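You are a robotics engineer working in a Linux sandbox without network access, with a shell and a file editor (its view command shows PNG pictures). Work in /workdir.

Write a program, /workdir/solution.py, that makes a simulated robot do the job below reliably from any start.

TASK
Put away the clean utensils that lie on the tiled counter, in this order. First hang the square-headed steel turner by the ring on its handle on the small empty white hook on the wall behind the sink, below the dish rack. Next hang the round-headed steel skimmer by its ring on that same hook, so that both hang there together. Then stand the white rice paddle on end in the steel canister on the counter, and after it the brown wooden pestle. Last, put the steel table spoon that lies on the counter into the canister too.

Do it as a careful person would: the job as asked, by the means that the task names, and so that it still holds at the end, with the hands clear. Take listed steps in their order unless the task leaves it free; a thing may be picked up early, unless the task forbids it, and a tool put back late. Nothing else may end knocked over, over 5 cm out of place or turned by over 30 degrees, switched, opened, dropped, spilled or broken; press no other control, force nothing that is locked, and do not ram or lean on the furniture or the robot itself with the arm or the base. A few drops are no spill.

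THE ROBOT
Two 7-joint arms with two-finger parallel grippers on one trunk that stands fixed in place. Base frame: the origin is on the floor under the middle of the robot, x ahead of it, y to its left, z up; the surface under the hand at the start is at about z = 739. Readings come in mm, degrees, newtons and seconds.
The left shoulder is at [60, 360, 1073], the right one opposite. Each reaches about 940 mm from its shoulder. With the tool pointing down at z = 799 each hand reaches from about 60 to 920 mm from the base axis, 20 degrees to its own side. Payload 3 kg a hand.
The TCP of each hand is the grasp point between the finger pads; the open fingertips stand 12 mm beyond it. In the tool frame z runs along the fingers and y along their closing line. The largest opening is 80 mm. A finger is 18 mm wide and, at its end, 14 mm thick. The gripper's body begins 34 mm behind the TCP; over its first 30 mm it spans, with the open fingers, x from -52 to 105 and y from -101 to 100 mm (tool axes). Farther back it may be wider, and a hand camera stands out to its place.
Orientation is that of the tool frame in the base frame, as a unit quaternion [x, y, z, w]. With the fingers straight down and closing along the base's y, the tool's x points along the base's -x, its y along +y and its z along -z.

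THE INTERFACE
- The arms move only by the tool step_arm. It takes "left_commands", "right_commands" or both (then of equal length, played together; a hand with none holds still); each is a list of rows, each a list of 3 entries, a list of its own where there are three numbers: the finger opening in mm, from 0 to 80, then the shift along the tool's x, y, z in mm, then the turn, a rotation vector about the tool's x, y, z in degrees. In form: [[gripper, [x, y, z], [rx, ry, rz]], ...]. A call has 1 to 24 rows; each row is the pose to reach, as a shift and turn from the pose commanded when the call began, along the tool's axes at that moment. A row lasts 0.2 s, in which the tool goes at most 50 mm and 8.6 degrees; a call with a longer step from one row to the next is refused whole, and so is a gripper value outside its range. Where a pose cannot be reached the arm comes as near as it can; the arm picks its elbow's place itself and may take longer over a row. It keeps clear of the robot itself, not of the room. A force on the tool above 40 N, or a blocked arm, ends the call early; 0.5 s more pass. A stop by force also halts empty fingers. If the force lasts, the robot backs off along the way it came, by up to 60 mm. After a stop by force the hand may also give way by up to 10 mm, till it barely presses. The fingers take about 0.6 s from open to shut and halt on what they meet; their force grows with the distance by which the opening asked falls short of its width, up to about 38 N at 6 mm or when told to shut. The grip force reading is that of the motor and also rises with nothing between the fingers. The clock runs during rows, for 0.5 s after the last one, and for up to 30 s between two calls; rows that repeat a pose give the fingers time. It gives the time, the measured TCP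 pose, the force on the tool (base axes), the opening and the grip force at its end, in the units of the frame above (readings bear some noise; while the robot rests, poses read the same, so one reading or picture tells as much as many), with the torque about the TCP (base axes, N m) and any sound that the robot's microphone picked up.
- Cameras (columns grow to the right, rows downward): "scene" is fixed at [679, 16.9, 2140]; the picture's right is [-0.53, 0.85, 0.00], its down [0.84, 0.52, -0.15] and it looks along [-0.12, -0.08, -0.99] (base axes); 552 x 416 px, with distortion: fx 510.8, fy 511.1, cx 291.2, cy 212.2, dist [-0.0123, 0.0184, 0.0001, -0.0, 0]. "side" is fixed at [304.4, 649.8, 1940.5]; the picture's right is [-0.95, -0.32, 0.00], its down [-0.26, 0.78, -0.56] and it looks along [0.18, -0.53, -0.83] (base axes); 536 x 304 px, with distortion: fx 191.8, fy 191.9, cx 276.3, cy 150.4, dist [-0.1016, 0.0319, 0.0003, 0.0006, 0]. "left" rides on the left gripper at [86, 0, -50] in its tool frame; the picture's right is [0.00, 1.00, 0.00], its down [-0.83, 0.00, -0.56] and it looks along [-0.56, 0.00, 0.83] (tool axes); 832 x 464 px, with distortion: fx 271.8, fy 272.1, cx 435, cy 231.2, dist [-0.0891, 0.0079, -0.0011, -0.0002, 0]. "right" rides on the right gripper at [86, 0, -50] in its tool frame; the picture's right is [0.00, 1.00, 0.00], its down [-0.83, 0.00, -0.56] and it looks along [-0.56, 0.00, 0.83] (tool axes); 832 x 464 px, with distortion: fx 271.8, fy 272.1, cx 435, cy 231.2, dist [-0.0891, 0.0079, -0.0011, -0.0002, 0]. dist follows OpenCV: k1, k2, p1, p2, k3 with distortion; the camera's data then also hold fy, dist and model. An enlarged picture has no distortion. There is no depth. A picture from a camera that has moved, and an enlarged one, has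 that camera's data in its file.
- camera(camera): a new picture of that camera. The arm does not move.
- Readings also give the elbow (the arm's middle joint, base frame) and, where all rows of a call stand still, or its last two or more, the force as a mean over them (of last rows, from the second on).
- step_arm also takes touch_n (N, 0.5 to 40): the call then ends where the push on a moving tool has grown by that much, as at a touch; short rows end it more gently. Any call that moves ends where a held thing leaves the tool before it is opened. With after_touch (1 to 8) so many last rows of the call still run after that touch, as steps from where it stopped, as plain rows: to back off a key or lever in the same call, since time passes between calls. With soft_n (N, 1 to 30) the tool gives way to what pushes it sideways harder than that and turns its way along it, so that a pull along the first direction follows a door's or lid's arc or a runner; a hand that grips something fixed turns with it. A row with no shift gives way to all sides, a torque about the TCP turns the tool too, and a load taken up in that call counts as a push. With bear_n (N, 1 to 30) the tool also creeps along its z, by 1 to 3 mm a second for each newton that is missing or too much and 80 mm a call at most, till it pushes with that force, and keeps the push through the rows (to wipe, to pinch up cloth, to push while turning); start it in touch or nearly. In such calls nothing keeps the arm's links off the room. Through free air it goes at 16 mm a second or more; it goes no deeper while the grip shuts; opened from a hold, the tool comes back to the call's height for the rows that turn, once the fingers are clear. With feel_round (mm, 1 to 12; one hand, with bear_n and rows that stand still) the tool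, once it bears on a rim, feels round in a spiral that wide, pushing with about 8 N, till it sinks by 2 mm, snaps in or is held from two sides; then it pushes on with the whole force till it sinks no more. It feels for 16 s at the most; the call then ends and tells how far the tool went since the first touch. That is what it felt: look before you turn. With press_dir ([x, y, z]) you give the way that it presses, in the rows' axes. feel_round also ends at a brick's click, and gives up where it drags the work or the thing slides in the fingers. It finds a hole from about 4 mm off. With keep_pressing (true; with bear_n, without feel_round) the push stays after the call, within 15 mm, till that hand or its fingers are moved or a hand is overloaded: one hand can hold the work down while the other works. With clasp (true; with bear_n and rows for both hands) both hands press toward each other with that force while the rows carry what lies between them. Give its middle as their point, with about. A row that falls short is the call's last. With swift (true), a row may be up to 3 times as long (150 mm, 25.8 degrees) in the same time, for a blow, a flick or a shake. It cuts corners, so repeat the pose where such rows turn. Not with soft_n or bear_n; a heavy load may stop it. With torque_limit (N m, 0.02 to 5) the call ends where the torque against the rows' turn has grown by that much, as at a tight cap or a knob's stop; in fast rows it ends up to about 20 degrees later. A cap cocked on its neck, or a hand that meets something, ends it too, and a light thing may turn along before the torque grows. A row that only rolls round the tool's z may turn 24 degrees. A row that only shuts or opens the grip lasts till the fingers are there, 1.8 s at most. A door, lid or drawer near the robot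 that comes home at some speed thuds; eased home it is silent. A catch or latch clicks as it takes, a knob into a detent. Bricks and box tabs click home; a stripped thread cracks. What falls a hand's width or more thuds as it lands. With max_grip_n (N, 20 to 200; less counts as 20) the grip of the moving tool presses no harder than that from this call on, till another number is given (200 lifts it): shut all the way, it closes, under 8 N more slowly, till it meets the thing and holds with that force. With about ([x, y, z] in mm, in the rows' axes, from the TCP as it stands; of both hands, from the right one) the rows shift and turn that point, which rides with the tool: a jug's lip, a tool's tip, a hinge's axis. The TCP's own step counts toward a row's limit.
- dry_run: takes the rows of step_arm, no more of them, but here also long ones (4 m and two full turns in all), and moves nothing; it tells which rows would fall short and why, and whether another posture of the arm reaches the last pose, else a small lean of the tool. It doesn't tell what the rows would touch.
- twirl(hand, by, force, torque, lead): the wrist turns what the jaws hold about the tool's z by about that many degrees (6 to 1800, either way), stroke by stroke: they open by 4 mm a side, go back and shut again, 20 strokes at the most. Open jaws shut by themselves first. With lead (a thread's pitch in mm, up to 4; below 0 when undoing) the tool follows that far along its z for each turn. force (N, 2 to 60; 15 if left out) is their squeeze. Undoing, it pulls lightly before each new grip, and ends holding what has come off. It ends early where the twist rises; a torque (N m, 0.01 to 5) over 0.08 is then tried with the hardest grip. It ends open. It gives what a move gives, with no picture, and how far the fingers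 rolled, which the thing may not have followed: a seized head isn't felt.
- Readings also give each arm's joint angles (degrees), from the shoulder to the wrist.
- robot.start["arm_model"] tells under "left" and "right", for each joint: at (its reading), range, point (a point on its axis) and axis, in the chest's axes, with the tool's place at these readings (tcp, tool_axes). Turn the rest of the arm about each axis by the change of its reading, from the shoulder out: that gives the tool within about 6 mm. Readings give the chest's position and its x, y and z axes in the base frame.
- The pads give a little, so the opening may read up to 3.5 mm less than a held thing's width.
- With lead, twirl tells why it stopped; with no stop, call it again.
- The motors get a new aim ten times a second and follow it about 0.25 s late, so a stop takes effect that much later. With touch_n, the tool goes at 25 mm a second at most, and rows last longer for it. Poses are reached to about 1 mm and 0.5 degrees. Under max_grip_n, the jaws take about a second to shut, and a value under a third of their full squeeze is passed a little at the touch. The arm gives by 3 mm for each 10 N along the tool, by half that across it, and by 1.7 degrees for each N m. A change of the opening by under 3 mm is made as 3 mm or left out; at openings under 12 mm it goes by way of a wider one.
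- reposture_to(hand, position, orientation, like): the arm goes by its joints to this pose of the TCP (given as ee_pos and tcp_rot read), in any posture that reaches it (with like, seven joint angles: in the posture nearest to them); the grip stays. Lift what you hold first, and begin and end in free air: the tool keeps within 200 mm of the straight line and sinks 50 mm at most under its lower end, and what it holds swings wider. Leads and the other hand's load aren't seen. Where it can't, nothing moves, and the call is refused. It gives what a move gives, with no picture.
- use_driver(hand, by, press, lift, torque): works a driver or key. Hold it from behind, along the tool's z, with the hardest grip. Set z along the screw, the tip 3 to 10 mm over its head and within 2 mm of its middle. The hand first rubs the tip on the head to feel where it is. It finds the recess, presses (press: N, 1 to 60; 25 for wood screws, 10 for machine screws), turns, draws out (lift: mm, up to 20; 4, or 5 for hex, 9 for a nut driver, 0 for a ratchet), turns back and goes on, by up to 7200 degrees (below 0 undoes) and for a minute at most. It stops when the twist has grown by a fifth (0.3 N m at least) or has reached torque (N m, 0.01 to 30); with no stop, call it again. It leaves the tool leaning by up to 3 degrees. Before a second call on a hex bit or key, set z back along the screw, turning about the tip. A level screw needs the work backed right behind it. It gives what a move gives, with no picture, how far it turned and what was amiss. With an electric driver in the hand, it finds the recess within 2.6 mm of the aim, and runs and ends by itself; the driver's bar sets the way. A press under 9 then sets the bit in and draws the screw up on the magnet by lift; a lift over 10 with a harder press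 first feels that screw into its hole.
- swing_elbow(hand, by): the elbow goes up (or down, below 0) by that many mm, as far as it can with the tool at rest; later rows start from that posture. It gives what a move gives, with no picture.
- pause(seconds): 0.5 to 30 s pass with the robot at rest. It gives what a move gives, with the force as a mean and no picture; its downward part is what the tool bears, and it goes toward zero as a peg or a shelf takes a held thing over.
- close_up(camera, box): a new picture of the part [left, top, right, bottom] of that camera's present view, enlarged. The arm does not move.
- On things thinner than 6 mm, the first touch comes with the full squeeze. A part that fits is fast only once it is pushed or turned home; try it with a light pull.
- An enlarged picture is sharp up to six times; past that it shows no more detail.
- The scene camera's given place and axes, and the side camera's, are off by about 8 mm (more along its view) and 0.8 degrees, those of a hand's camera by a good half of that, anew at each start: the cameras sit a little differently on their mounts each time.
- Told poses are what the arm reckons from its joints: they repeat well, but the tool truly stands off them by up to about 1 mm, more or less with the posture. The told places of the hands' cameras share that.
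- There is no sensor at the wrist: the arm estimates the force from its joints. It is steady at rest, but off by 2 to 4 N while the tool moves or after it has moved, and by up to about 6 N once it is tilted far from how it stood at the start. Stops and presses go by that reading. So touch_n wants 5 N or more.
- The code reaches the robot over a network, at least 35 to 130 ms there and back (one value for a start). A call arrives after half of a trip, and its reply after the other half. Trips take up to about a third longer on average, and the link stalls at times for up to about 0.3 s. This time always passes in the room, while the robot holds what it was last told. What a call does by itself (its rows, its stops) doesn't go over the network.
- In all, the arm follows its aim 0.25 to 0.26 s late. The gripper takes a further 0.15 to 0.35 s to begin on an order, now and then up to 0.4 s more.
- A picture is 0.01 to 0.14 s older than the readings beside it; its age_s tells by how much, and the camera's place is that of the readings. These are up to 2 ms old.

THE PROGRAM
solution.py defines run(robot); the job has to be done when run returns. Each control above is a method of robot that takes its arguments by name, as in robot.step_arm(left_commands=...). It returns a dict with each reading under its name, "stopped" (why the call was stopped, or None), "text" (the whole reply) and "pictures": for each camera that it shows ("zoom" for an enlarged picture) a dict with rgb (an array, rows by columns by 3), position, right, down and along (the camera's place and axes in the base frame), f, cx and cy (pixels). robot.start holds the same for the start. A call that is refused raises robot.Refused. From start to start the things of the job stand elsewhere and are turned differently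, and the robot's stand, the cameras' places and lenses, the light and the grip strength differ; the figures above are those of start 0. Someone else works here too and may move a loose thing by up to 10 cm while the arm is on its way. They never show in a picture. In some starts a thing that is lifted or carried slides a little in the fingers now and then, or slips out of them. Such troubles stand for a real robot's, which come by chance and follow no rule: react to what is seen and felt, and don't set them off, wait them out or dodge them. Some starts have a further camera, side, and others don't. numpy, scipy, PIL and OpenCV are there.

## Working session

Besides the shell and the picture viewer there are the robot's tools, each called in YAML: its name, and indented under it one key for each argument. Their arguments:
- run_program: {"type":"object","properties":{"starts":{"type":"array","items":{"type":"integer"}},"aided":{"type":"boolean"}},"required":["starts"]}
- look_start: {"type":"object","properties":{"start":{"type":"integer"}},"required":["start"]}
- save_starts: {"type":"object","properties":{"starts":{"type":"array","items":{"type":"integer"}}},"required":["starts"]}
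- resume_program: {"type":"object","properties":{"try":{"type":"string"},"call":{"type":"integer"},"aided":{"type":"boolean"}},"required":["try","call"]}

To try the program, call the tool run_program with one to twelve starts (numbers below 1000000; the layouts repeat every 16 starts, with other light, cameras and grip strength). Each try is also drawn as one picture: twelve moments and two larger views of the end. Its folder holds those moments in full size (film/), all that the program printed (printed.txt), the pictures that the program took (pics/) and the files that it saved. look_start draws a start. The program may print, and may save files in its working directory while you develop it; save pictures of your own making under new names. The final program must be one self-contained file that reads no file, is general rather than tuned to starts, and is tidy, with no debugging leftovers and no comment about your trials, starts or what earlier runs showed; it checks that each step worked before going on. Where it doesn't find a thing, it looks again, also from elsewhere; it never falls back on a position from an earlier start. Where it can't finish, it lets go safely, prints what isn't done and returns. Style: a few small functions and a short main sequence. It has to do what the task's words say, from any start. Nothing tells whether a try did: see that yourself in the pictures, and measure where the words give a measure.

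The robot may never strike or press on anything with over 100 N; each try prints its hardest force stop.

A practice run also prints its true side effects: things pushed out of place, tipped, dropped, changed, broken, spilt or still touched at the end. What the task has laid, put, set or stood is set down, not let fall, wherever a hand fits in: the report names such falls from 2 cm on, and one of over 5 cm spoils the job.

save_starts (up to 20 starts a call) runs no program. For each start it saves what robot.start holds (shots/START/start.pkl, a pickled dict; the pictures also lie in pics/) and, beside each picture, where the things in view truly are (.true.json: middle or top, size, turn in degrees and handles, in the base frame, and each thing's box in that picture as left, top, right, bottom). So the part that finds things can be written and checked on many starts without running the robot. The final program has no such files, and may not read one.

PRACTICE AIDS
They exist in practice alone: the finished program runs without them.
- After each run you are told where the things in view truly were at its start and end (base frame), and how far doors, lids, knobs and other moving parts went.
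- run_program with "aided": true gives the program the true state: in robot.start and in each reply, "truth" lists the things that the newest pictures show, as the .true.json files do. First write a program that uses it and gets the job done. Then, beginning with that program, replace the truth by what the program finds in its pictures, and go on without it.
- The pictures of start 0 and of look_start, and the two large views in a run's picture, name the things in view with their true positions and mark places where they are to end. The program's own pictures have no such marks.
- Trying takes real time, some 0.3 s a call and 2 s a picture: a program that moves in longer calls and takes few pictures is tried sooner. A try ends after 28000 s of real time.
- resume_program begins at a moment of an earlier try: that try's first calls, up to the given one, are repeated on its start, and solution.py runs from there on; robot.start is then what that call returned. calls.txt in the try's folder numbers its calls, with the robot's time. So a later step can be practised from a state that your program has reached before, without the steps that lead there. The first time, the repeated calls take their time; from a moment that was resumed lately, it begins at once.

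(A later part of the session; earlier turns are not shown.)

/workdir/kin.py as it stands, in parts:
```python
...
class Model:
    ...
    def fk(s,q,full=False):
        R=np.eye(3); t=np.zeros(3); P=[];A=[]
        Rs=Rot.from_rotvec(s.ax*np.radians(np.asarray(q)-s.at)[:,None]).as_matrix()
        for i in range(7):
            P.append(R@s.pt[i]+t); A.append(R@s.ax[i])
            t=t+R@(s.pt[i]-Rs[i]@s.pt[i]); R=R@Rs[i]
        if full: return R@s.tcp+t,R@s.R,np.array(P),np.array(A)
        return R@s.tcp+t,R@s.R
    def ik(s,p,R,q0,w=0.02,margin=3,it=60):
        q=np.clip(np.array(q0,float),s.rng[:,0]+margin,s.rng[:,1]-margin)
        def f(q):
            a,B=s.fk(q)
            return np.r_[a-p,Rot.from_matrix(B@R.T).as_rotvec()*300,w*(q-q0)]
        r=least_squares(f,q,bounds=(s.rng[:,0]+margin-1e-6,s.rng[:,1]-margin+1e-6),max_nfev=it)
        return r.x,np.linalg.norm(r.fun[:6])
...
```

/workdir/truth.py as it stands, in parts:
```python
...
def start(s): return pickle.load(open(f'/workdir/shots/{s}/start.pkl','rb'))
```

```bash
cd /workdir; cat > base.py <<'E'
import numpy as np, cv2, pickle, time
from scipy.spatial.transform import Rotation as Rot
def frame(z,x):
    z=np.array(z,float);z/=np.linalg.norm(z);x=np.array(x,float);x=x-z*(x@z);x/=np.linalg.norm(x)
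    return np.c_[x,np.cross(z,x),z]
class B:
    def __init__(s,robot):
        s.r=robot; s.last=robot.start; s.grip={'left':80,'right':80}; s.n=0
    def pose(s,h): return np.array(s.last[h+'_ee_pos']),Rot.from_quat(s.last[h+'_tcp_rot']).as_matrix()
    def show(s,h,tag=''):
        l=s.last; print(tag,l['t'],l[h+'_ee_pos'],l[h+'_tcp_rot'],l[h+'_joint angles'],'F',l[h+'_wrist_force'],'gap',l[h+'_finger_gap'],l[h+'_finger_force'],l['stopped'],list(l.get('pictures',{})))
    def move(s,h,p,R=None,grip=None,step=40,**k):
        if grip is not None: s.grip[h]=grip
        while True:
            p0,R0=s.pose(h)
            if R is None: R=R0
            d=R0.T@(np.array(p)-p0); w=Rot.from_matrix(R0.T@R).as_rotvec(degrees=True)
            n=int(max(1,np.ceil(np.linalg.norm(d)/step),np.ceil(np.linalg.norm(w)/8)))
            rows=[[s.grip[h],(d*i/n).tolist(),(w*i/n).tolist()] for i in range(1,min(n,24)+1)]
            s.last=s.r.step_arm(**{h+'_commands':rows},**k)
            if n<=24 or s.last['stopped']: break
        s.show(h,'move')
    def repost(s,h,p,R,like=None):
        k={} if like is None else {'like':[float(a) for a in like]}
        s.last=s.r.reposture_to(hand=h,position=[float(a) for a in p],orientation=Rot.from_matrix(R).as_quat().tolist(),**k); s.show(h,'repost')
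    def pic(s,cam,name,box=None):
        r=s.r.camera(camera=cam) if box is None else s.r.close_up(camera=cam,box=box)
        p=r['pictures'][cam if box is None else 'zoom']
        d=dict(p); d['state']={k:v for k,v in s.last.items() if k not in('pictures','text','arm_model')}
        pickle.dump(d,open(name+'.pkl','wb')); cv2.imwrite(name+'.png',p['rgb'][:,:,::-1])
        return p
E
cat base.py > solution.py; cat >> solution.py <<'E'
def run(robot):
    b=B(robot); D=frame([0,0,-1],[-1,0,0])
    t=time.time()
    b.move('right',[520,-30,1000],D); print(b.last['text'],time.time()-t)
    b.pic('right','a0')
    b.move('right',[510,-30,800],D); b.pic('right','a1')
    p=b.pic('right','a1z',[335,100,535,300]); print({k:(v if k!='rgb' else v.shape) for k,v in p.items()})
    b.move('right',[560,100,850],D); b.pic('right','a2')
    b.move('right',[500,-250,1050],D)
    R=frame([1,0,-1],[0,0,-1])
    b.move('right',[550,-454,1100],R); b.pic('right','a3')
    b.move('right',[500,-400,1100],D)
    a=np.radians(20); R=frame([np.cos(a),0,np.sin(a)],[0,0,1])
    b.repost('right',[600,-454,1110],R,[-60,60,70,120,120,50,-60]); b.pic('right','a4')
    b.pic('scene','s4'); b.pic('side','d4')
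    b.move('right',[720,-454,1110],R); b.pic('right','a5')
    b.move('left',[450,100,1150],frame([0.3,-1,0.3],[0,0,-1])); b.pic('left','l5')
E
python3 -c "
from kin import *; from truth import *
np.set_printoptions(precision=0,suppress=True,linewidth=200)
m=Model(start(0)['arm_model']['right'])
for al in (0,10,20):
 for hx,hy in ((771,-454),(871,-404),(921,-504)):
  for back in (0,120,270):
    a=np.radians(al)
    p=np.array([hx-back,hy,1120.]); R=frame([np.cos(a),0,np.sin(a)],[0,0,1])
    for q0 in ([-60,60,70,120,120,50,-60],):
        q,e=m.ik(p,R,np.array(q0,float)); P=m.fk(q,True)[2]
        print(al,hx,back,q,round(e,1),'elbow',P[3],'wrist',P[5])
"

```

```text
0 771 0 [ 29.  16. -40. 114. 161.  39.  25.] 10.5 elbow [ 215. -335. 1359.] wrist [ 564. -426. 1204.]
0 771 120 [-161.    7.  150.  137.  161.   41.   11.] 7.2 elbow [ 103. -389. 1395.] wrist [ 444. -445. 1207.]
0 771 270 [-160.   40.  142.  160.  161.   33.   -8.] 0.2 elbow [ -70. -460. 1356.] wrist [ 294. -466. 1207.]
0 871 0 [ 35.  39. -48.  88. 161.  29.  45.] 22.5 elbow [ 293. -271. 1284.] wrist [ 666. -357. 1199.]
0 871 120 [ 69.  33. -80. 119. 161.  41.  48.] 26.2 elbow [ 202. -216. 1329.] wrist [ 544. -358. 1199.]
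0 871 270 [-161.   17.  152.  146.  161.   41.    6.] 28.0 elbow [  49. -404. 1396.] wrist [ 393. -424. 1209.]
0 921 0 [-44.  61.  60.  59. 161.   8. -30.] 0.0 elbow [ 323. -514. 1191.] wrist [ 714. -548. 1196.]
0 921 120 [-63.  33.  58. 101. 161.  27. -10.] 0.1 elbow [ 217. -513. 1315.] wrist [ 594. -520. 1207.]
0 921 270 [-111.   35.   97.  132.  161.   31.  -19.] 0.0 elbow [  76. -549. 1339.] wrist [ 444. -532. 1203.]
10 771 0 [-80.  55.  81. 114. 161.  39. -39.] 4.1 elbow [ 187. -609. 1242.] wrist [ 556. -512. 1149.]
10 771 120 [-106.   43.   95.  138.  161.   46.  -29.] 2.7 elbow [  81. -586. 1307.] wrist [ 434. -499. 1158.]
10 771 270 [-135.   70.  107.  161.  161.   36.  -48.] 0.0 elbow [ -88. -619. 1206.] wrist [ 287. -519. 1142.]
10 871 0 [-61.  83.  88.  89. 161.  30. -66.] 8.7 elbow [ 285. -594. 1111.] wrist [ 663. -488. 1111.]
10 871 120 [-82.  73.  88. 119. 161.  41. -58.] 17.7 elbow [ 186. -648. 1163.] wrist [ 542. -488. 1114.]
10 871 270 [-110.   58.   98.  149.  161.   48.  -44.] 18.8 elbow [  46. -634. 1249.] wrist [ 387. -479. 1131.]
10 921 0 [-51.  69.  73.  66. 149.  19. -33.] 0.0 elbow [ 312. -548. 1162.] wrist [ 704. -552. 1157.]
10 921 120 [-77.  62.  81. 103. 156.  31. -40.] 0.0 elbow [ 202. -621. 1209.] wrist [ 585. -560. 1151.]
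10 921 270 [-106.   66.   93.  133.  158.   34.  -47.] 0.0 elbow [  60. -658. 1207.] wrist [ 437. -568. 1144.]
20 771 0 [-81.  69.  84. 115. 149.  46. -44.] 0.0 elbow [ 189. -640. 1179.] wrist [ 555. -515. 1109.]
20 771 120 [-102.   72.   91.  138.  149.   47.  -49.] 0.0 elbow [  80. -671. 1170.] wrist [ 437. -521. 1103.]
20 771 270 [-131.   83.   96.  162.  147.   39.  -53.] 0.0 elbow [ -83. -650. 1121.] wrist [ 289. -525. 1098.]
20 871 0 [-60.  71.  79.  92. 151.  43. -44.] 0.0 elbow [ 283. -582. 1160.] wrist [ 655. -466. 1108.]
20 871 120 [-80.  69.  85. 121. 154.  51. -50.] 0.0 elbow [ 191. -640. 1178.] wrist [ 537. -471. 1102.]
20 871 270 [-106.   75.   92.  149.  153.   53.  -57.] 0.0 elbow [  57. -676. 1156.] wrist [ 390. -478. 1094.]
20 921 0 [-53.  73.  75.  71. 137.  31. -27.] 0.0 elbow [ 308. -560. 1146.] wrist [ 700. -544. 1123.]
20 921 120 [-78.  69.  82. 105. 144.  40. -37.] 0.0 elbow [ 202. -635. 1177.] wrist [ 582. -556. 1116.]
20 921 270 [-105.   72.   91.  134.  144.   42.  -43.] 0.0 elbow [  62. -672. 1171.] wrist [ 435. -564. 1110.]
```

run_program:
  starts: [0]

```text
start 0: the program ran to its end; ended at 24 s after 19 calls; force stops 0; side effects: none; picture: runs/002_start0/film.png
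truly, at the start (base frame, mm): steel turner middle [561.0, -30.0, 741.0], turned -90.0 degrees; white hook top [871.0, -454.0, 1175.0], turned -90.0 degrees; steel skimmer middle [563.0, 100.0, 741.0], turned -90.0 degrees; rice paddle middle [465.0, 229.0, 744.0], turned -178.0 degrees; rack pot top [684.0, 267.0, 743.0], turned 25.0 degrees; pestle middle [643.0, 413.0, 759.0], turned -90.0 degrees; table spoon middle [493.0, 580.0, 741.0], turned 4.0 degrees; steel canister middle [684.0, 267.0, 802.0], turned 25.0 degrees; rice bowl middle [760.0, -185.0, 1379.0], turned -90.0 degrees; rice bowl middle [760.0, -249.0, 1379.0], turned -90.0 degrees; steel dipper middle [852.0, 212.0, 1262.0], turned 0.0 degrees; rice bowl middle [760.0, -313.0, 1379.0], turned -90.0 degrees; hand towel middle [866.0, 485.0, 1158.0], its own corners [[851.0, 550.0, 1059.0], [864.0, 418.0, 1107.0], [875.0, 428.0, 1069.0], [885.0, 546.0, 1107.0]], 17% lying open; rice bowl middle [760.0, -377.0, 1379.0], turned -90.0 degrees; hand towel middle [862.0, 119.0, 1187.0], its own corners [[839.0, 165.0, 1139.0], [856.0, 54.0, 1051.0], [866.0, 122.0, 1367.0], [882.0, 164.0, 1130.0]], 19% lying open; tea cup middle [800.0, -173.0, 1603.0], turned -90.0 degrees
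truly, at the end (base frame, mm): steel turner middle [561.0, -30.0, 741.0], turned -90.0 degrees; white hook top [871.0, -454.0, 1175.0], turned -90.0 degrees; steel skimmer middle [563.0, 100.0, 741.0], turned -90.0 degrees; rice paddle middle [465.0, 229.0, 744.0], turned -178.0 degrees; rack pot top [684.0, 267.0, 743.0], turned 25.0 degrees; pestle middle [643.0, 413.0, 759.0], turned -90.0 degrees; table spoon middle [493.0, 580.0, 741.0], turned 4.0 degrees; steel canister middle [684.0, 267.0, 802.0], turned 25.0 degrees; small cup middle [720.0, -442.0, 1353.0], turned 110.0 degrees; kitchen tap spout middle [786.0, -260.0, 976.0], turned to 0.0 degrees (shut -45.0, open 25.0); rice bowl middle [760.0, -377.0, 1379.0], turned -90.0 degrees; rice bowl middle [760.0, -313.0, 1379.0], turned -90.0 degrees; ribbed bowl middle [800.0, -535.0, 1378.0], turned -90.0 degrees; patterned bowl middle [743.0, -637.0, 1363.0], turned -90.0 degrees; rice bowl middle [760.0, -249.0, 1379.0], turned -90.0 degrees; round serving tray middle [870.0, -177.0, 990.0], turned -90.0 degrees
truly, parts that move: kitchen tap spout turns from -45 (shut) to 25 (open) degrees: 0 at the start, 0 to 0 on the way, 0 at the end; kitchen tap lever turns from 0 (shut) to 50 (open) degrees: 0 at the start, 0 to 0 on the way, 0 at the end
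move 2.4 [520.5, -30.3, 999.6] [-0.001, 1.0, 0.001, 0.0] [27.8, 7.6, 8.0, 120.0, -1.3, 52.4, 36.4] F [0.2, 0.1, -0.7] gap 79.9 0.1 None []
t: 2.4
left_ee_pos: [522.3, 349.2, 1350.4]
left_tcp_rot: [0.0, 1.0, 0.0, 0.0]
left_wrist_force: [-0.3, 0.3, 0.7]
left_torque: [0.06, 0.0, -0.03]
left_finger_gap: 79.9
left_finger_force: 0.0
left_joint angles: [5.4, -12.1, -3.3, 90.4, -0.7, 101.6, 2.0]
left_elbow: [74.9, 363.1, 1399.0]
right_ee_pos: [520.5, -30.3, 999.6]
right_tcp_rot: [-0.001, 1.0, 0.001, 0.0]
right_wrist_force: [0.2, 0.1, -0.7]
right_torque: [0.05, 0.16, 0.07]
right_finger_gap: 79.9
right_finger_force: 0.1
right_joint angles: [27.8, 7.6, 8.0, 120.0, -1.3, 52.4, 36.4]
right_elbow: [163.2, -293.1, 1375.0]
right joints allow a turn about the tool's z of: [80.0, -250.0]
chest position: [0.1, 0.1, 1073.1]
chest axes: [[1.0, 0.0001, -0.0001], [-0.0001, 1.0, 0.0], [0.0001, 0.0, 1.0]] 1.9137372970581055
move 4.1 [510.2, -30.4, 800.7] [0.0, 1.0, 0.001, 0.0] [29.6, 28.5, 6.1, 124.7, -6.2, 27.1, 40.4] F [0.4, -0.4, -0.9] gap 79.9 0.0 None []
{'position': array([424.4, -30.1, 850.7]), 'right': array([2.e-04, 1.e+00, 4.e-04]), 'down': array([ 8.269e-01, -3.000e-04,  5.623e-01]), 'along': array([ 5.623e-01,  3.000e-04, -8.269e-01]), 'f': 609.5, 'cx': 415.9, 'cy': 303.5, 'age_s': 0.089, 'rgb': (461, 832, 3)}
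move 5.7 [560.4, 99.8, 849.7] [0.0, 1.0, -0.003, -0.002] [36.5, 38.9, 6.9, 96.0, -6.1, 45.9, 46.3] F [-0.2, -0.5, 0.0] gap 79.9 0.1 None []
move 8.6 [497.7, -250.1, 1048.3] [-0.001, 1.0, 0.003, 0.003] [16.2, -15.2, -2.1, 138.9, -0.4, 55.9, 14.3] F [0.0, -0.2, -1.3] gap 79.9 0.1 None []
move 10.4 [549.1, -453.5, 1101.3] [-0.001, 0.924, -0.004, 0.381] [14.2, -24.3, -27.8, 156.0, -7.3, 2.0, -8.8] F [-0.2, 0.1, -1.2] gap 79.9 0.0 None []
move 12.3 [500.7, -400.8, 1100.3] [0.001, 1.0, 0.002, 0.0] [11.5, -20.2, -15.5, 134.9, -5.6, 64.7, -0.5] F [0.3, -0.9, -0.9] gap 79.9 0.0 None []
repost 17.8 [599.7, -454.1, 1110.4] [0.574, 0.002, 0.819, 0.0] [-111.6, 61.9, 92.6, 148.2, 148.1, 53.6, -39.7] F [0.4, 1.4, -2.0] gap 79.9 0.1 None []
move 19.5 [720.4, -453.9, 1109.4] [0.572, -0.003, 0.82, 0.001] [-88.3, 60.8, 83.1, 126.3, 150.2, 52.7, -38.6] F [-0.8, 1.1, -1.9] gap 79.9 0.0 None []
move 24.1 [449.4, 99.3, 1149.7] [0.358, 0.482, -0.477, 0.642] [106.6, -98.8, -96.5, 160.6, -46.6, -16.9, -55.1] F [-2.8, 0.2, -0.3] gap 79.9 0.1 None []
```

```bash
cd /workdir; ls runs/002_start0 runs/002_start0/*/ | head -70; cd runs/002_start0; python3 -c "
import cv2,numpy as np
I=[cv2.resize(cv2.imread(n+'.png'),(832,464)) for n in ['a0','a1','a2','a3','a4','a5','a1z','l5']]
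cv2.imwrite('/workdir/v/m.png',np.vstack([np.hstack(I[i:i+2]) for i in range(0,8,2)]))"
```

```text
runs/002_start0:
a0.pkl
a0.png
a1.pkl
a1.png
a1z.pkl
a1z.png
a2.pkl
a2.png
a3.pkl
a3.png
a4.pkl
a4.png
a5.pkl
a5.png
calls.txt
d4.pkl
d4.png
film
film.png
l5.pkl
l5.png
pics
printed.txt
s4.pkl
s4.png
solution.py

runs/002_start0/film/:
00_0s.png
01_6s.png
02_6s.png
03_12s.png
04_12s.png
05_18s.png
06_18s.png
07_18s.png
08_18s.png
09_24s.png
10_24s.png
11_24s.png

runs/002_start0/pics/:
000_left.json
000_left.png
000_right.json
000_right.png
000_scene.json
000_scene.png
000_side.json
000_side.png
002_right.json
002_right.png
004_right.json
004_right.png
005_zoom.json
005_zoom.png
008_right.json
008_right.png
011_right.json
011_right.png
016_right.json
016_right.png
017_scene.json
017_scene.png
018_side.json
018_side.png
020_right.json
020_right.png
023_left.json
```

View /workdir/v/m.png

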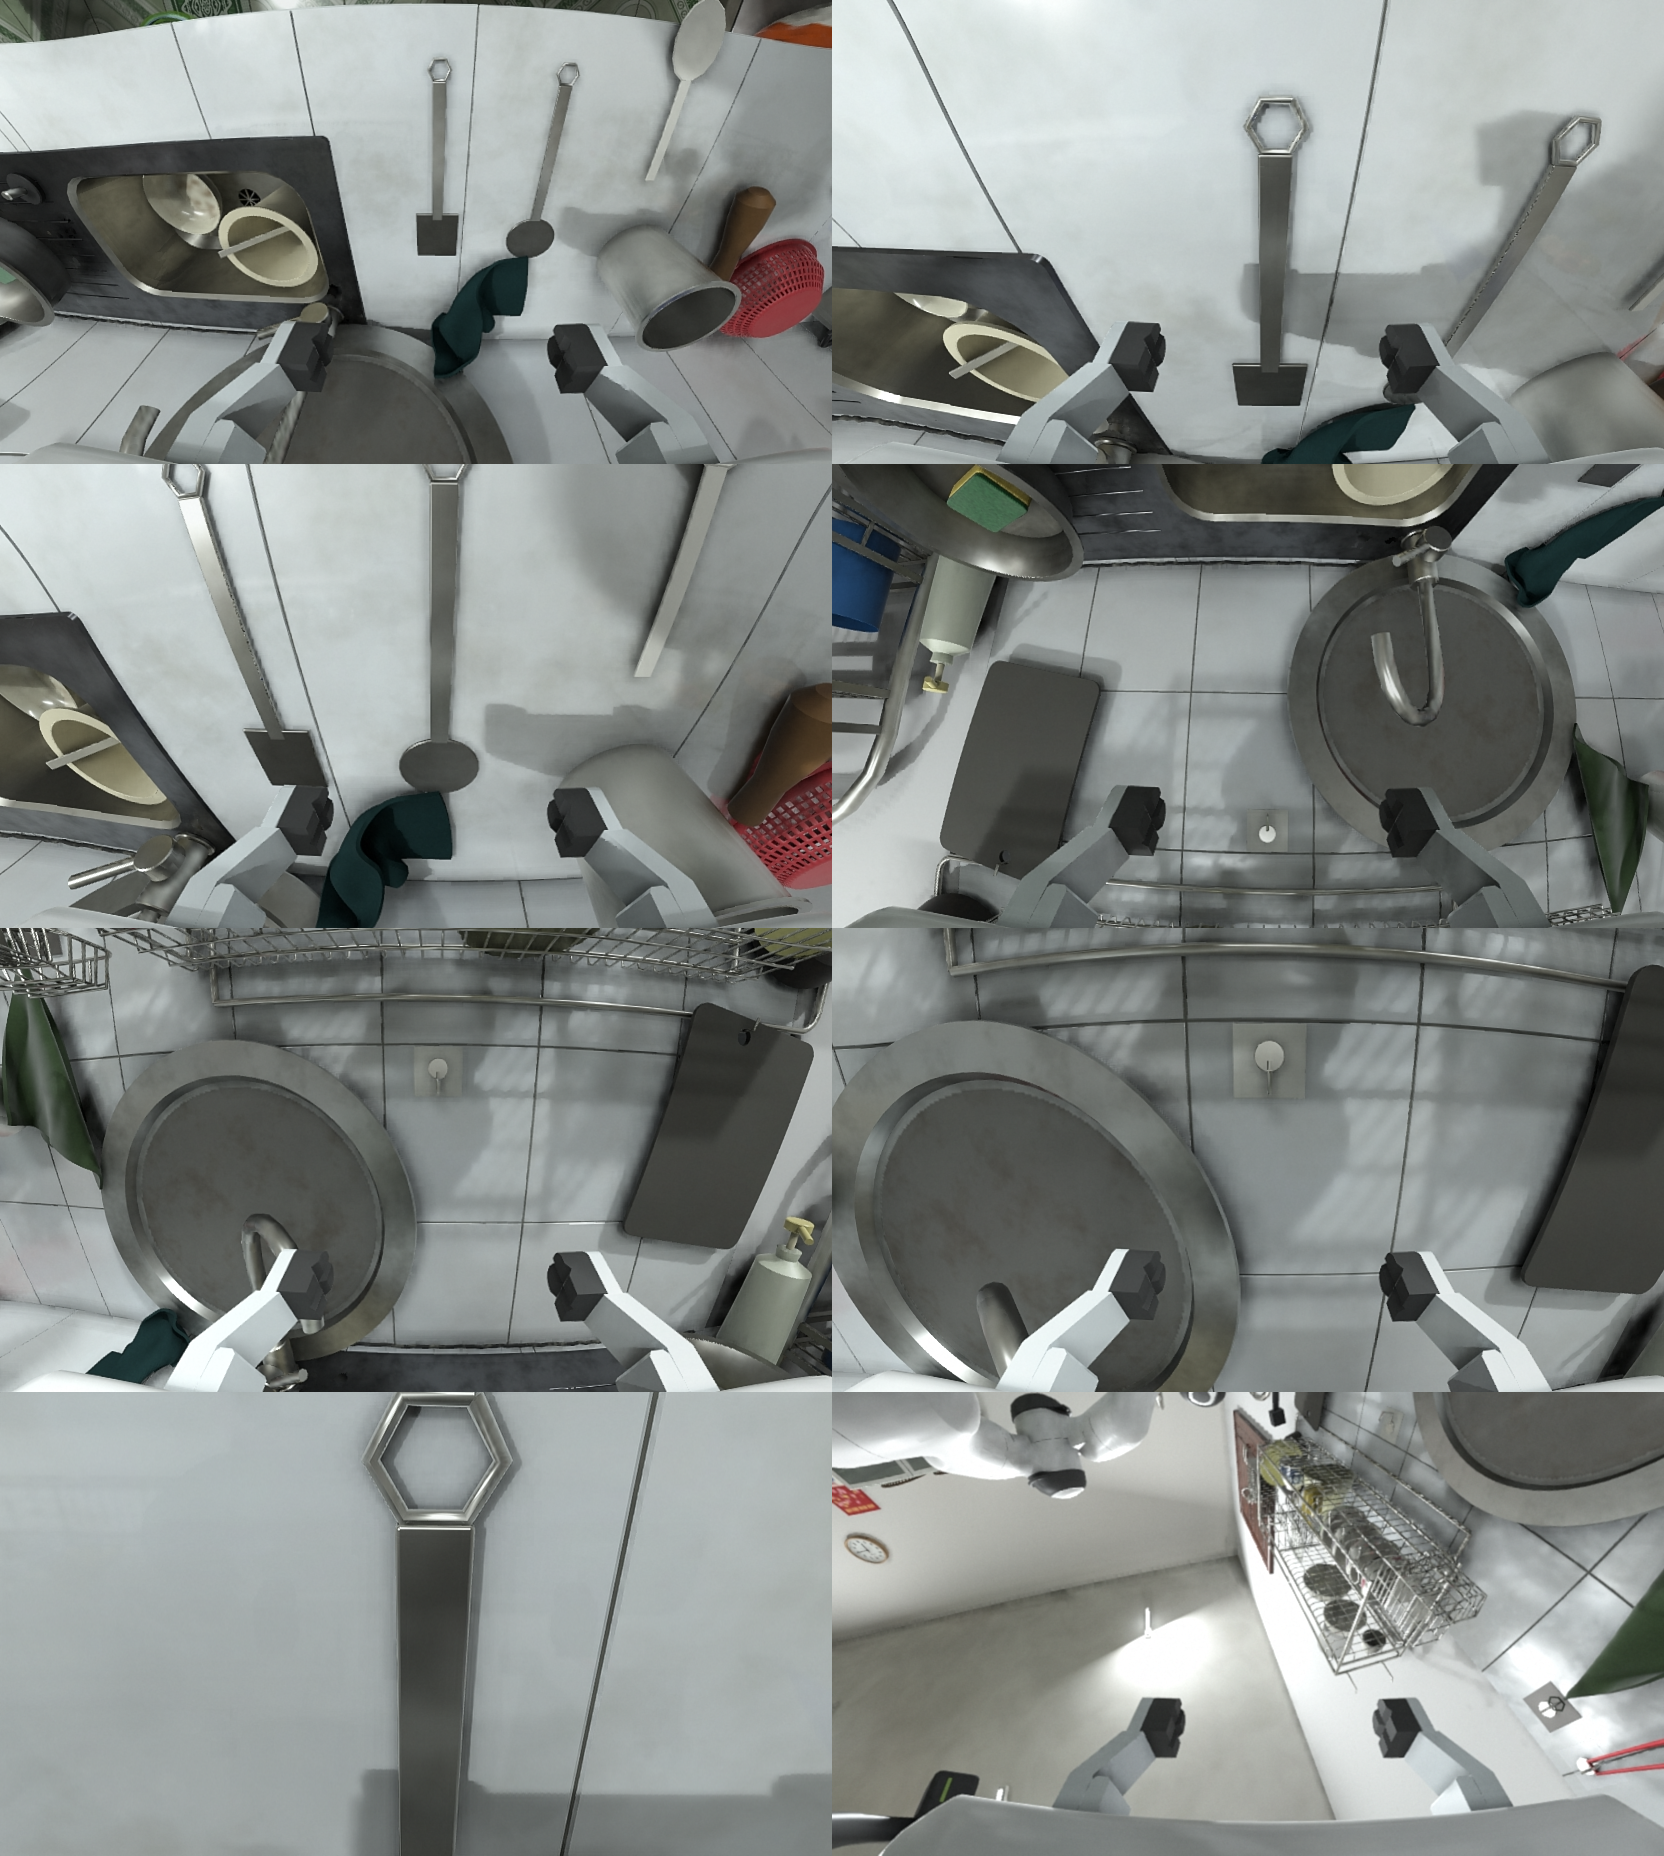

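```bash
cd /workdir; cat runs/002_start0/calls.txt | cut -c1-150; cat >> base.py <<'E'
def proj(p,X):
    d=np.asarray(X,float)-p['position']; c=np.stack([d@p['right'],d@p['down'],d@p['along']],-1)
    x,y=c[...,0]/c[...,2],c[...,1]/c[...,2]
    if 'dist' in p:
        k1,k2,p1,p2,k3=p['dist']; r=x*x+y*y; g=1+r*(k1+r*(k2+r*k3))
        x,y=x*g+2*p1*x*y+p2*(r+2*x*x),y*g+p1*(r+2*y*y)+2*p2*x*y
    return np.stack([p['f']*x+p['cx'],p.get('fy',p['f'])*y+p['cy']],-1)
def ray(p,uv):
    uv=np.asarray(uv,float); K=np.array([[p['f'],0,p['cx']],[0,p.get('fy',p['f']),p['cy']],[0,0,1]])
    n=cv2.undistortPointsIter(uv.reshape(-1,1,2),K,np.array(p.get('dist',np.zeros(5)),float),None,None,(3,30,1e-8)).reshape(uv.shape)
    d=n[...,:1]*p['right']+n[...,1:]*p['down']+p['along']
    return d/np.linalg.norm(d,axis=-1,keepdims=True)
def zoom(b,cam,name,X,half):
    p=b.pic(cam,name); u,v=proj(p,X)
    return b.pic(cam,name+'z',[int(max(0,u-half*1.8)),int(max(0,v-half)),int(min(832,u+half*1.8)),int(min(464,v+half))])
E
cat base.py > solution.py; cat >> solution.py <<'E'
def run(robot):
    b=B(robot); H=[871,-454,1175]
    a=np.radians(20); R=frame([np.cos(a),0,np.sin(a)],[0,0,1])
    b.move('right',[820,-454,1110],R); zoom(b,'right','h0',H,50)
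    b.move('right',[810,-550,1110],R); zoom(b,'right','h1',H,30)
    b.move('right',[810,-620,1110],R); zoom(b,'right','h2',H,30)
    b.move('right',[820,-454,1060],R); zoom(b,'right','h3',H,40)
    b.move('right',[620,-300,1110],R)
    b.move('left',[560,150,1150],frame([0,-1,-0.67],[0,0,1])@np.eye(3)) if False else None
    b.move('left',[560,100,1100],frame([0,-0.4,-1],[0,1,0])); zoom(b,'left','g0',[560,-300,1110],70)
E
```

```text
1 2.4 s step_arm
2 2.4 s camera
3 4.1 s step_arm
4 4.2 s camera
5 4.3 s close_up
6 5.7 s step_arm
7 5.8 s camera
8 8.6 s step_arm
9 10.4 s step_arm
10 10.5 s camera
11 12.3 s step_arm
12 17.8 s reposture_to
13 17.8 s camera
14 17.9 s camera
15 18.1 s camera
16 19.5 s step_arm
17 19.6 s camera
18 24.1 s step_arm
19 24.2 s camera
```

resume_program:
  try: "runs/002_start0"
  call: 17

```text
start 0: the program ran to its end; ended at 31 s after 16 calls; force stops 0; side effects: none; picture: runs/003_start0/film.png
truly, at the start (base frame, mm): steel turner middle [561.0, -30.0, 741.0], turned -90.0 degrees; white hook top [871.0, -454.0, 1175.0], turned -90.0 degrees; steel skimmer middle [563.0, 100.0, 741.0], turned -90.0 degrees; rice paddle middle [465.0, 229.0, 744.0], turned -178.0 degrees; rack pot top [684.0, 267.0, 743.0], turned 25.0 degrees; pestle middle [643.0, 413.0, 759.0], turned -90.0 degrees; table spoon middle [493.0, 580.0, 741.0], turned 4.0 degrees; steel canister middle [684.0, 267.0, 802.0], turned 25.0 degrees; rice bowl middle [760.0, -185.0, 1379.0], turned -90.0 degrees; rice bowl middle [760.0, -249.0, 1379.0], turned -90.0 degrees; steel dipper middle [852.0, 212.0, 1262.0], turned 0.0 degrees; rice bowl middle [760.0, -313.0, 1379.0], turned -90.0 degrees; hand towel middle [866.0, 485.0,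 1158.0], its own corners [[851.0, 550.0, 1059.0], [864.0, 418.0, 1107.0], [875.0, 428.0, 1069.0], [885.0, 546.0, 1107.0]], 17% lying open; rice bowl middle [760.0, -377.0, 1379.0], turned -90.0 degrees; hand towel middle [862.0, 119.0, 1187.0], its own corners [[839.0, 165.0, 1139.0], [856.0, 54.0, 1051.0], [866.0, 122.0, 1367.0], [882.0, 164.0, 1130.0]], 19% lying open; tea cup middle [800.0, -173.0, 1603.0], turned -90.0 degrees
truly, at the end (base frame, mm): steel turner middle [561.0, -30.0, 741.0], turned -90.0 degrees; white hook top [871.0, -454.0, 1175.0], turned -90.0 degrees; steel skimmer middle [563.0, 100.0, 741.0], turned -90.0 degrees; rice paddle middle [465.0, 229.0, 744.0], turned -178.0 degrees; rack pot top [684.0, 267.0, 743.0], turned 25.0 degrees; pestle middle [643.0, 413.0, 759.0], turned -90.0 degrees; table spoon middle [493.0, 580.0, 741.0], turned 4.0 degrees; steel canister middle [684.0, 267.0, 802.0], turned 25.0 degrees; kitchen tap spout middle [786.0, -260.0, 976.0], turned to 0.0 degrees (shut -45.0, open 25.0); small cup middle [720.0, -442.0, 1353.0], turned 110.0 degrees; rice bowl middle [760.0, -313.0, 1379.0], turned -90.0 degrees; rice bowl middle [760.0, -249.0, 1379.0], turned -90.0 degrees; round serving tray middle [870.0, -177.0, 990.0], turned -90.0 degrees; steel dipper middle [852.0, 212.0, 1262.0], turned 0.0 degrees; rice bowl middle [760.0, -377.0, 1379.0], turned -90.0 degrees; hand towel middle [862.0, 119.0, 1187.0], its own corners [[839.0, 165.0, 1139.0], [856.0, 54.0, 1051.0], [866.0, 122.0, 1367.0], [882.0, 164.0, 1130.0]], 19% lying open
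truly, parts that move: kitchen tap spout turns from -45 (shut) to 25 (open) degrees: 0 at the start, 0 to 0 on the way, 0 at the end; kitchen tap lever turns from 0 (shut) to 50 (open) degrees: 0 at the start, 0 to 0 on the way, 0 at the end
move 20.8 [820.0, -454.6, 1109.9] [0.574, 0.002, 0.819, -0.003] [-70.5, 63.4, 76.2, 104.4, 148.8, 46.2, -35.5] F [0.3, 1.5, -1.5] gap 79.9 0.1 None []
move 22.3 [809.3, -550.4, 1110.7] [0.575, -0.001, 0.818, 0.001] [-76.7, 63.5, 76.0, 100.7, 139.7, 40.6, -25.5] F [-0.4, 1.4, -0.9] gap 79.9 0.0 None []
move 23.5 [810.2, -618.8, 1110.7] [0.574, 0.0, 0.819, 0.0] [-78.0, 65.2, 75.3, 94.1, 129.9, 36.2, -15.7] F [-0.1, 1.7, -2.1] gap 79.9 0.1 None []
move 25.4 [820.0, -454.2, 1059.3] [0.571, -0.002, 0.821, 0.0] [-69.3, 68.7, 73.2, 104.7, 144.4, 49.9, -36.5] F [-0.3, 2.1, -1.2] gap 79.9 0.1 None []
move 27.6 [620.2, -300.0, 1109.7] [0.575, 0.0, 0.818, 0.002] [-88.2, 63.7, 90.1, 149.5, 162.3, 71.1, -56.7] F [0.8, 0.8, -2.0] gap 79.9 0.0 None []
move 30.6 [559.7, 100.3, 1100.3] [0.695, 0.695, -0.131, 0.133] [23.8, -2.6, -1.4, 120.3, 23.9, 56.0, -80.0] F [-1.2, 1.1, 1.0] gap 79.9 0.0 None []
```

```bash
cd /workdir; cat > mont.py <<'E'
import sys,cv2,numpy as np
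# mont.py out cols width files...
out,nc,w=sys.argv[1],int(sys.argv[2]),int(sys.argv[3]); I=[]
for f in sys.argv[4:]:
    a=cv2.imread(f); h=int(w*464/832); s=min(w/a.shape[1],h/a.shape[0]); a=cv2.resize(a,None,fx=s,fy=s,interpolation=cv2.INTER_AREA)[:h,:w]
    c=np.zeros((h,w,3),np.uint8); c[:a.shape[0],:a.shape[1]]=a; cv2.putText(c,f.split('/')[-1][:-4],(4,14),0,0.45,(0,255,255),1); I.append(c)
while len(I)%nc: I.append(I[0]*0)
cv2.imwrite(out,np.vstack([np.hstack(I[i:i+nc]) for i in range(0,len(I),nc)]))
E
cd runs/003_start0; python3 ../../mont.py ../../v/m.png 2 700 h0z.png h1z.png h2z.png h3z.png g0.png g0z.png
```

```text
(no output)
```

View /workdir/v/m.png

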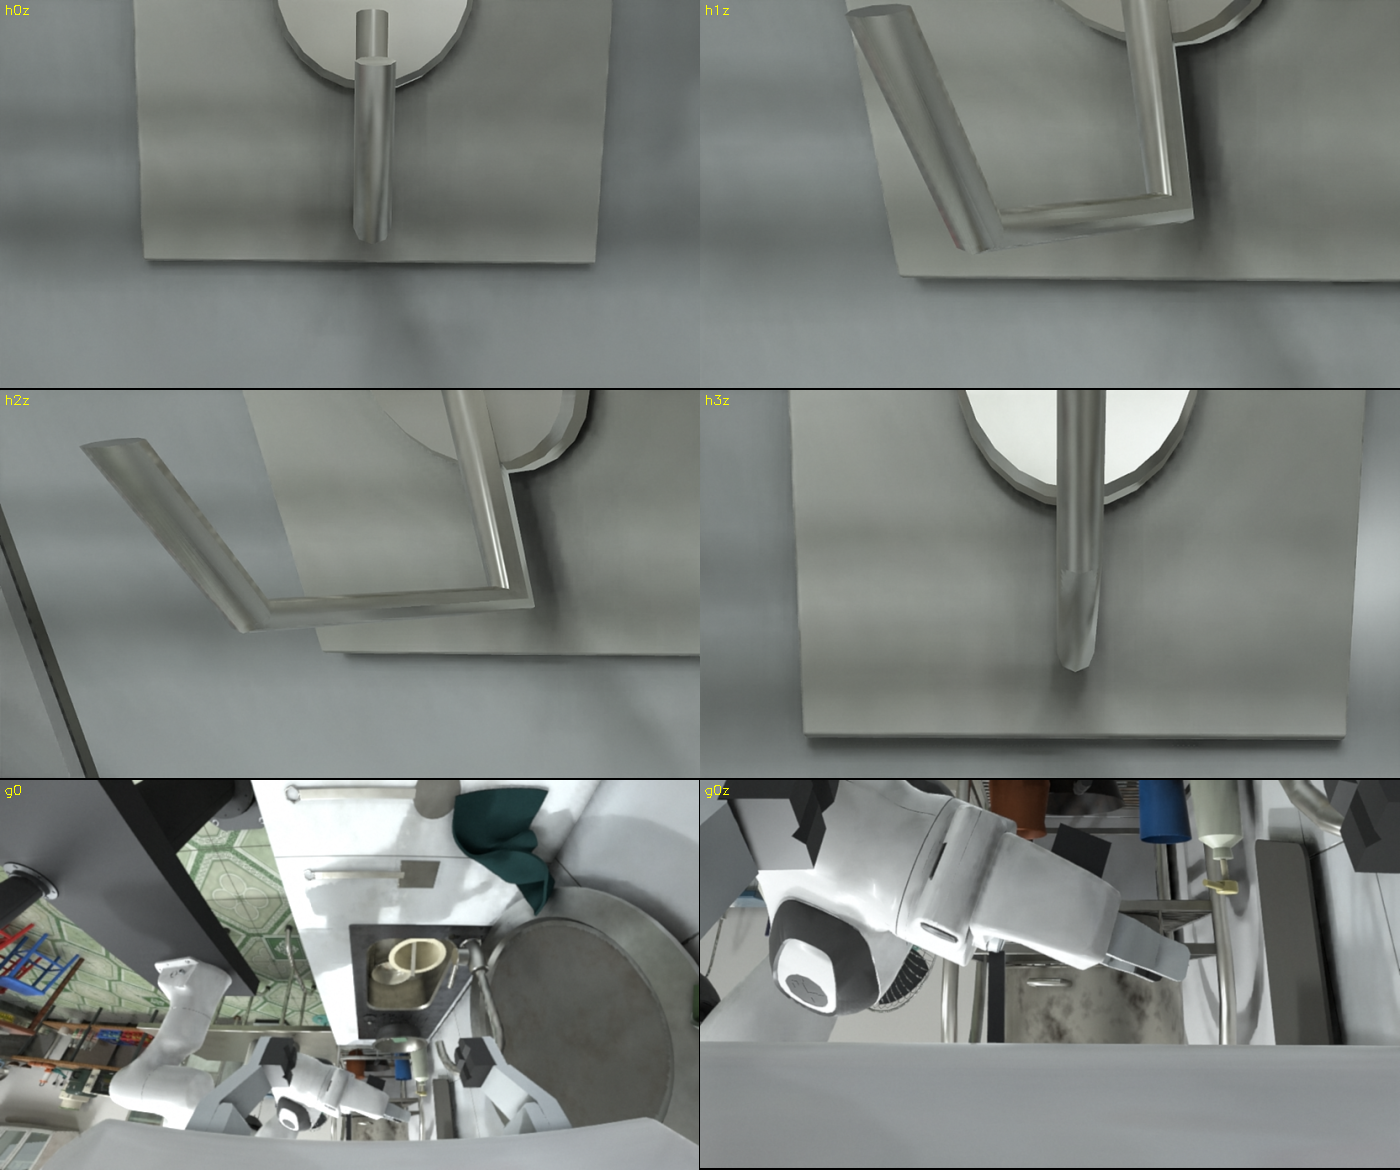

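```bash
cd /workdir; cat > t1.py <<'E'
from base import *
np.set_printoptions(precision=1,suppress=True)
L=lambda n:pickle.load(open(f'runs/003_start0/{n}.pkl','rb'))
P={n:L(n+'z') for n in ['h0','h1','h2','h3']}
for n,p in P.items(): print(n,p['rgb'].shape,p['f'],p['position'])
def tri(obs):
    A=np.zeros((3,3));b=np.zeros(3);R=[]
    for n,uv in obs.items():
        p=P[n]; s=max(p['rgb'].shape[1]/700,p['rgb'].shape[0]/390); d=ray(p,np.array(uv)*s); M=np.eye(3)-np.outer(d,d);A+=M;b+=M@p['position'];R.append((M,p['position']))
    X=np.linalg.solve(A,b); return X,[round(np.linalg.norm(M@(X-c)),2) for M,c in R]
print('tip',tri({'h0':(375,61),'h1':(180,11),'h2':(113,53)}))
print('corner',tri({'h1':(285,235),'h2':(257,228),'h3':(377,200)}))
print('back',tri({'h1':(481,205),'h2':(520,206)}))
print('padL',tri({'h0':(144,259),'h1':(200,275),'h2':(322,261),'h3':(104,345)}))
print('padR',tri({'h0':(595,262),'h3':(646,346)}))
E
python3 t1.py; python3 - <<'E'
import sys; sys.path.insert(0,'/workdir')
from base import *
def ortho(p,x0,x1,y0,y1,z,s):
    X,Y=np.meshgrid(np.arange(x0,x1,s),np.arange(y0,y1,s),indexing='ij')
    uv=proj(p,np.stack([X,Y,X*0+z],-1)).astype(np.float32)
    return cv2.remap(p['rgb'][:,:,::-1],uv[...,0],uv[...,1],cv2.INTER_CUBIC)
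p=pickle.load(open('/workdir/runs/002_start0/a1z.pkl','rb'))
a=ortho(p,425,485,-60,0,743,0.1)
for i in range(0,600,50): a[i,::4]=(0,0,255); a[::4,i]=(0,0,255)
p=pickle.load(open('/workdir/runs/003_start0/h2z.pkl','rb'))
X,Z=np.meshgrid(np.arange(840,900,.1),np.arange(1210,1150,-.1))
uv=proj(p,np.stack([X,X*0-452.5,Z],-1)).astype(np.float32); b=cv2.remap(p['rgb'][:,:,::-1],uv[...,0],uv[...,1],cv2.INTER_CUBIC)[:600,:600]
for i in range(0,600,50): b[i,::4]=(0,0,255); b[::4,i]=(0,0,255)
cv2.imwrite('/workdir/v/m.png',np.hstack([a,b]))
E
```

```text
h0 (461, 832, 3) 1211.7 [ 743.8 -454.  1174.3]
h1 (461, 832, 3) 1773.4 [ 732.9 -548.9 1174.6]
h2 (461, 832, 3) 1375.8 [ 733.5 -619.4 1173.9]
h3 (461, 832, 3) 1333.4 [ 743.1 -453.9 1122.6]
tip (array([ 851.6, -456. , 1188.8]), [np.float64(0.3), np.float64(0.57), np.float64(0.44)])
corner (array([ 859. , -455.4, 1171.9]), [np.float64(0.99), np.float64(0.68), np.float64(1.55)])
back (array([ 885.9, -454.2, 1175. ]), [np.float64(0.02), np.float64(0.02)])
padL (array([ 886.9, -425.1, 1167.9]), [np.float64(0.3), np.float64(0.77), np.float64(0.46), np.float64(0.42)])
padR (array([ 886.9, -487.4, 1167.3]), [np.float64(0.1), np.float64(0.1)])
```

View /workdir/v/m.png

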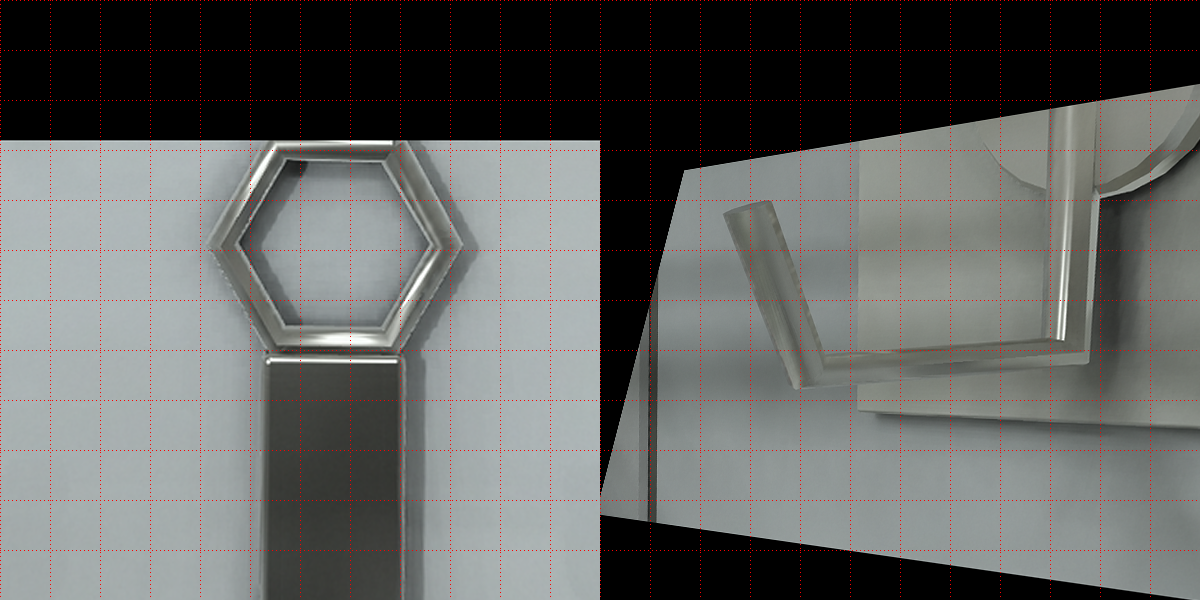

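```bash
cd /workdir; cat base.py > solution.py; cat >> solution.py <<'E'
def run(robot):
    b=B(robot); D=frame([0,0,-1],[-1,0,0])
    a=np.radians(34); V=frame([-np.sin(a),0,-np.cos(a)],[-1,0,0])
    def over(h,name,x,y,hgt,half=None):
        c=np.array([x,y,740+hgt]); b.move(h,c-V@[86,0,-50],V)
        if half: zoom(b,h,name,[x,y,740],half)
        else: b.pic(h,name)
    b.move('left',[520,349,1100],D)
    over('left','pad',465,229,280,62)
    over('left','can',680,267,330,70)
    over('left','pes',643,413,280,95)
    over('left','spo',493,580,280,85)
    b.move('left',[490,440,800],frame([0,0.3,-1],[0,-1,0])); zoom(b,'left','spos',[493,580,742],70)
    b.pic('left','fin',[240,290,640,440])
    b.move('left',[490,440,950],D)
    over('right','tur',561,-30,280,125)
    over('right','ski',563,100,280,125)
    a=np.radians(25); G=frame([-np.sin(a),0,-np.cos(a)],[-1,0,0])
    g=np.array([449+75+2,-30,739+15])
    b.move('right',g-G[:,2]*80,G,grip=34); b.pic('right','pre')
    b.move('right',g+[0,0,12],G)
    b.move('right',g-[0,0,6],G,step=1.5,touch_n=6)
    p,_=b.pose('right'); b.move('right',p+[0,0,0.5],G)
    b.move('right',b.pose('right')[0],G,grip=0); b.pic('right','shut')
    b.move('right',g+[0,0,150],G,step=20); b.pic('right','held')
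    b.move('left',[520,200,900],frame([0,-1,-1],[0,0,-1])); zoom(b,'left','side1',g+[0,0,150],30)
    zoom(b,'left','side2',g+[30,0,150],110)
E
```

```text
(no output)
```

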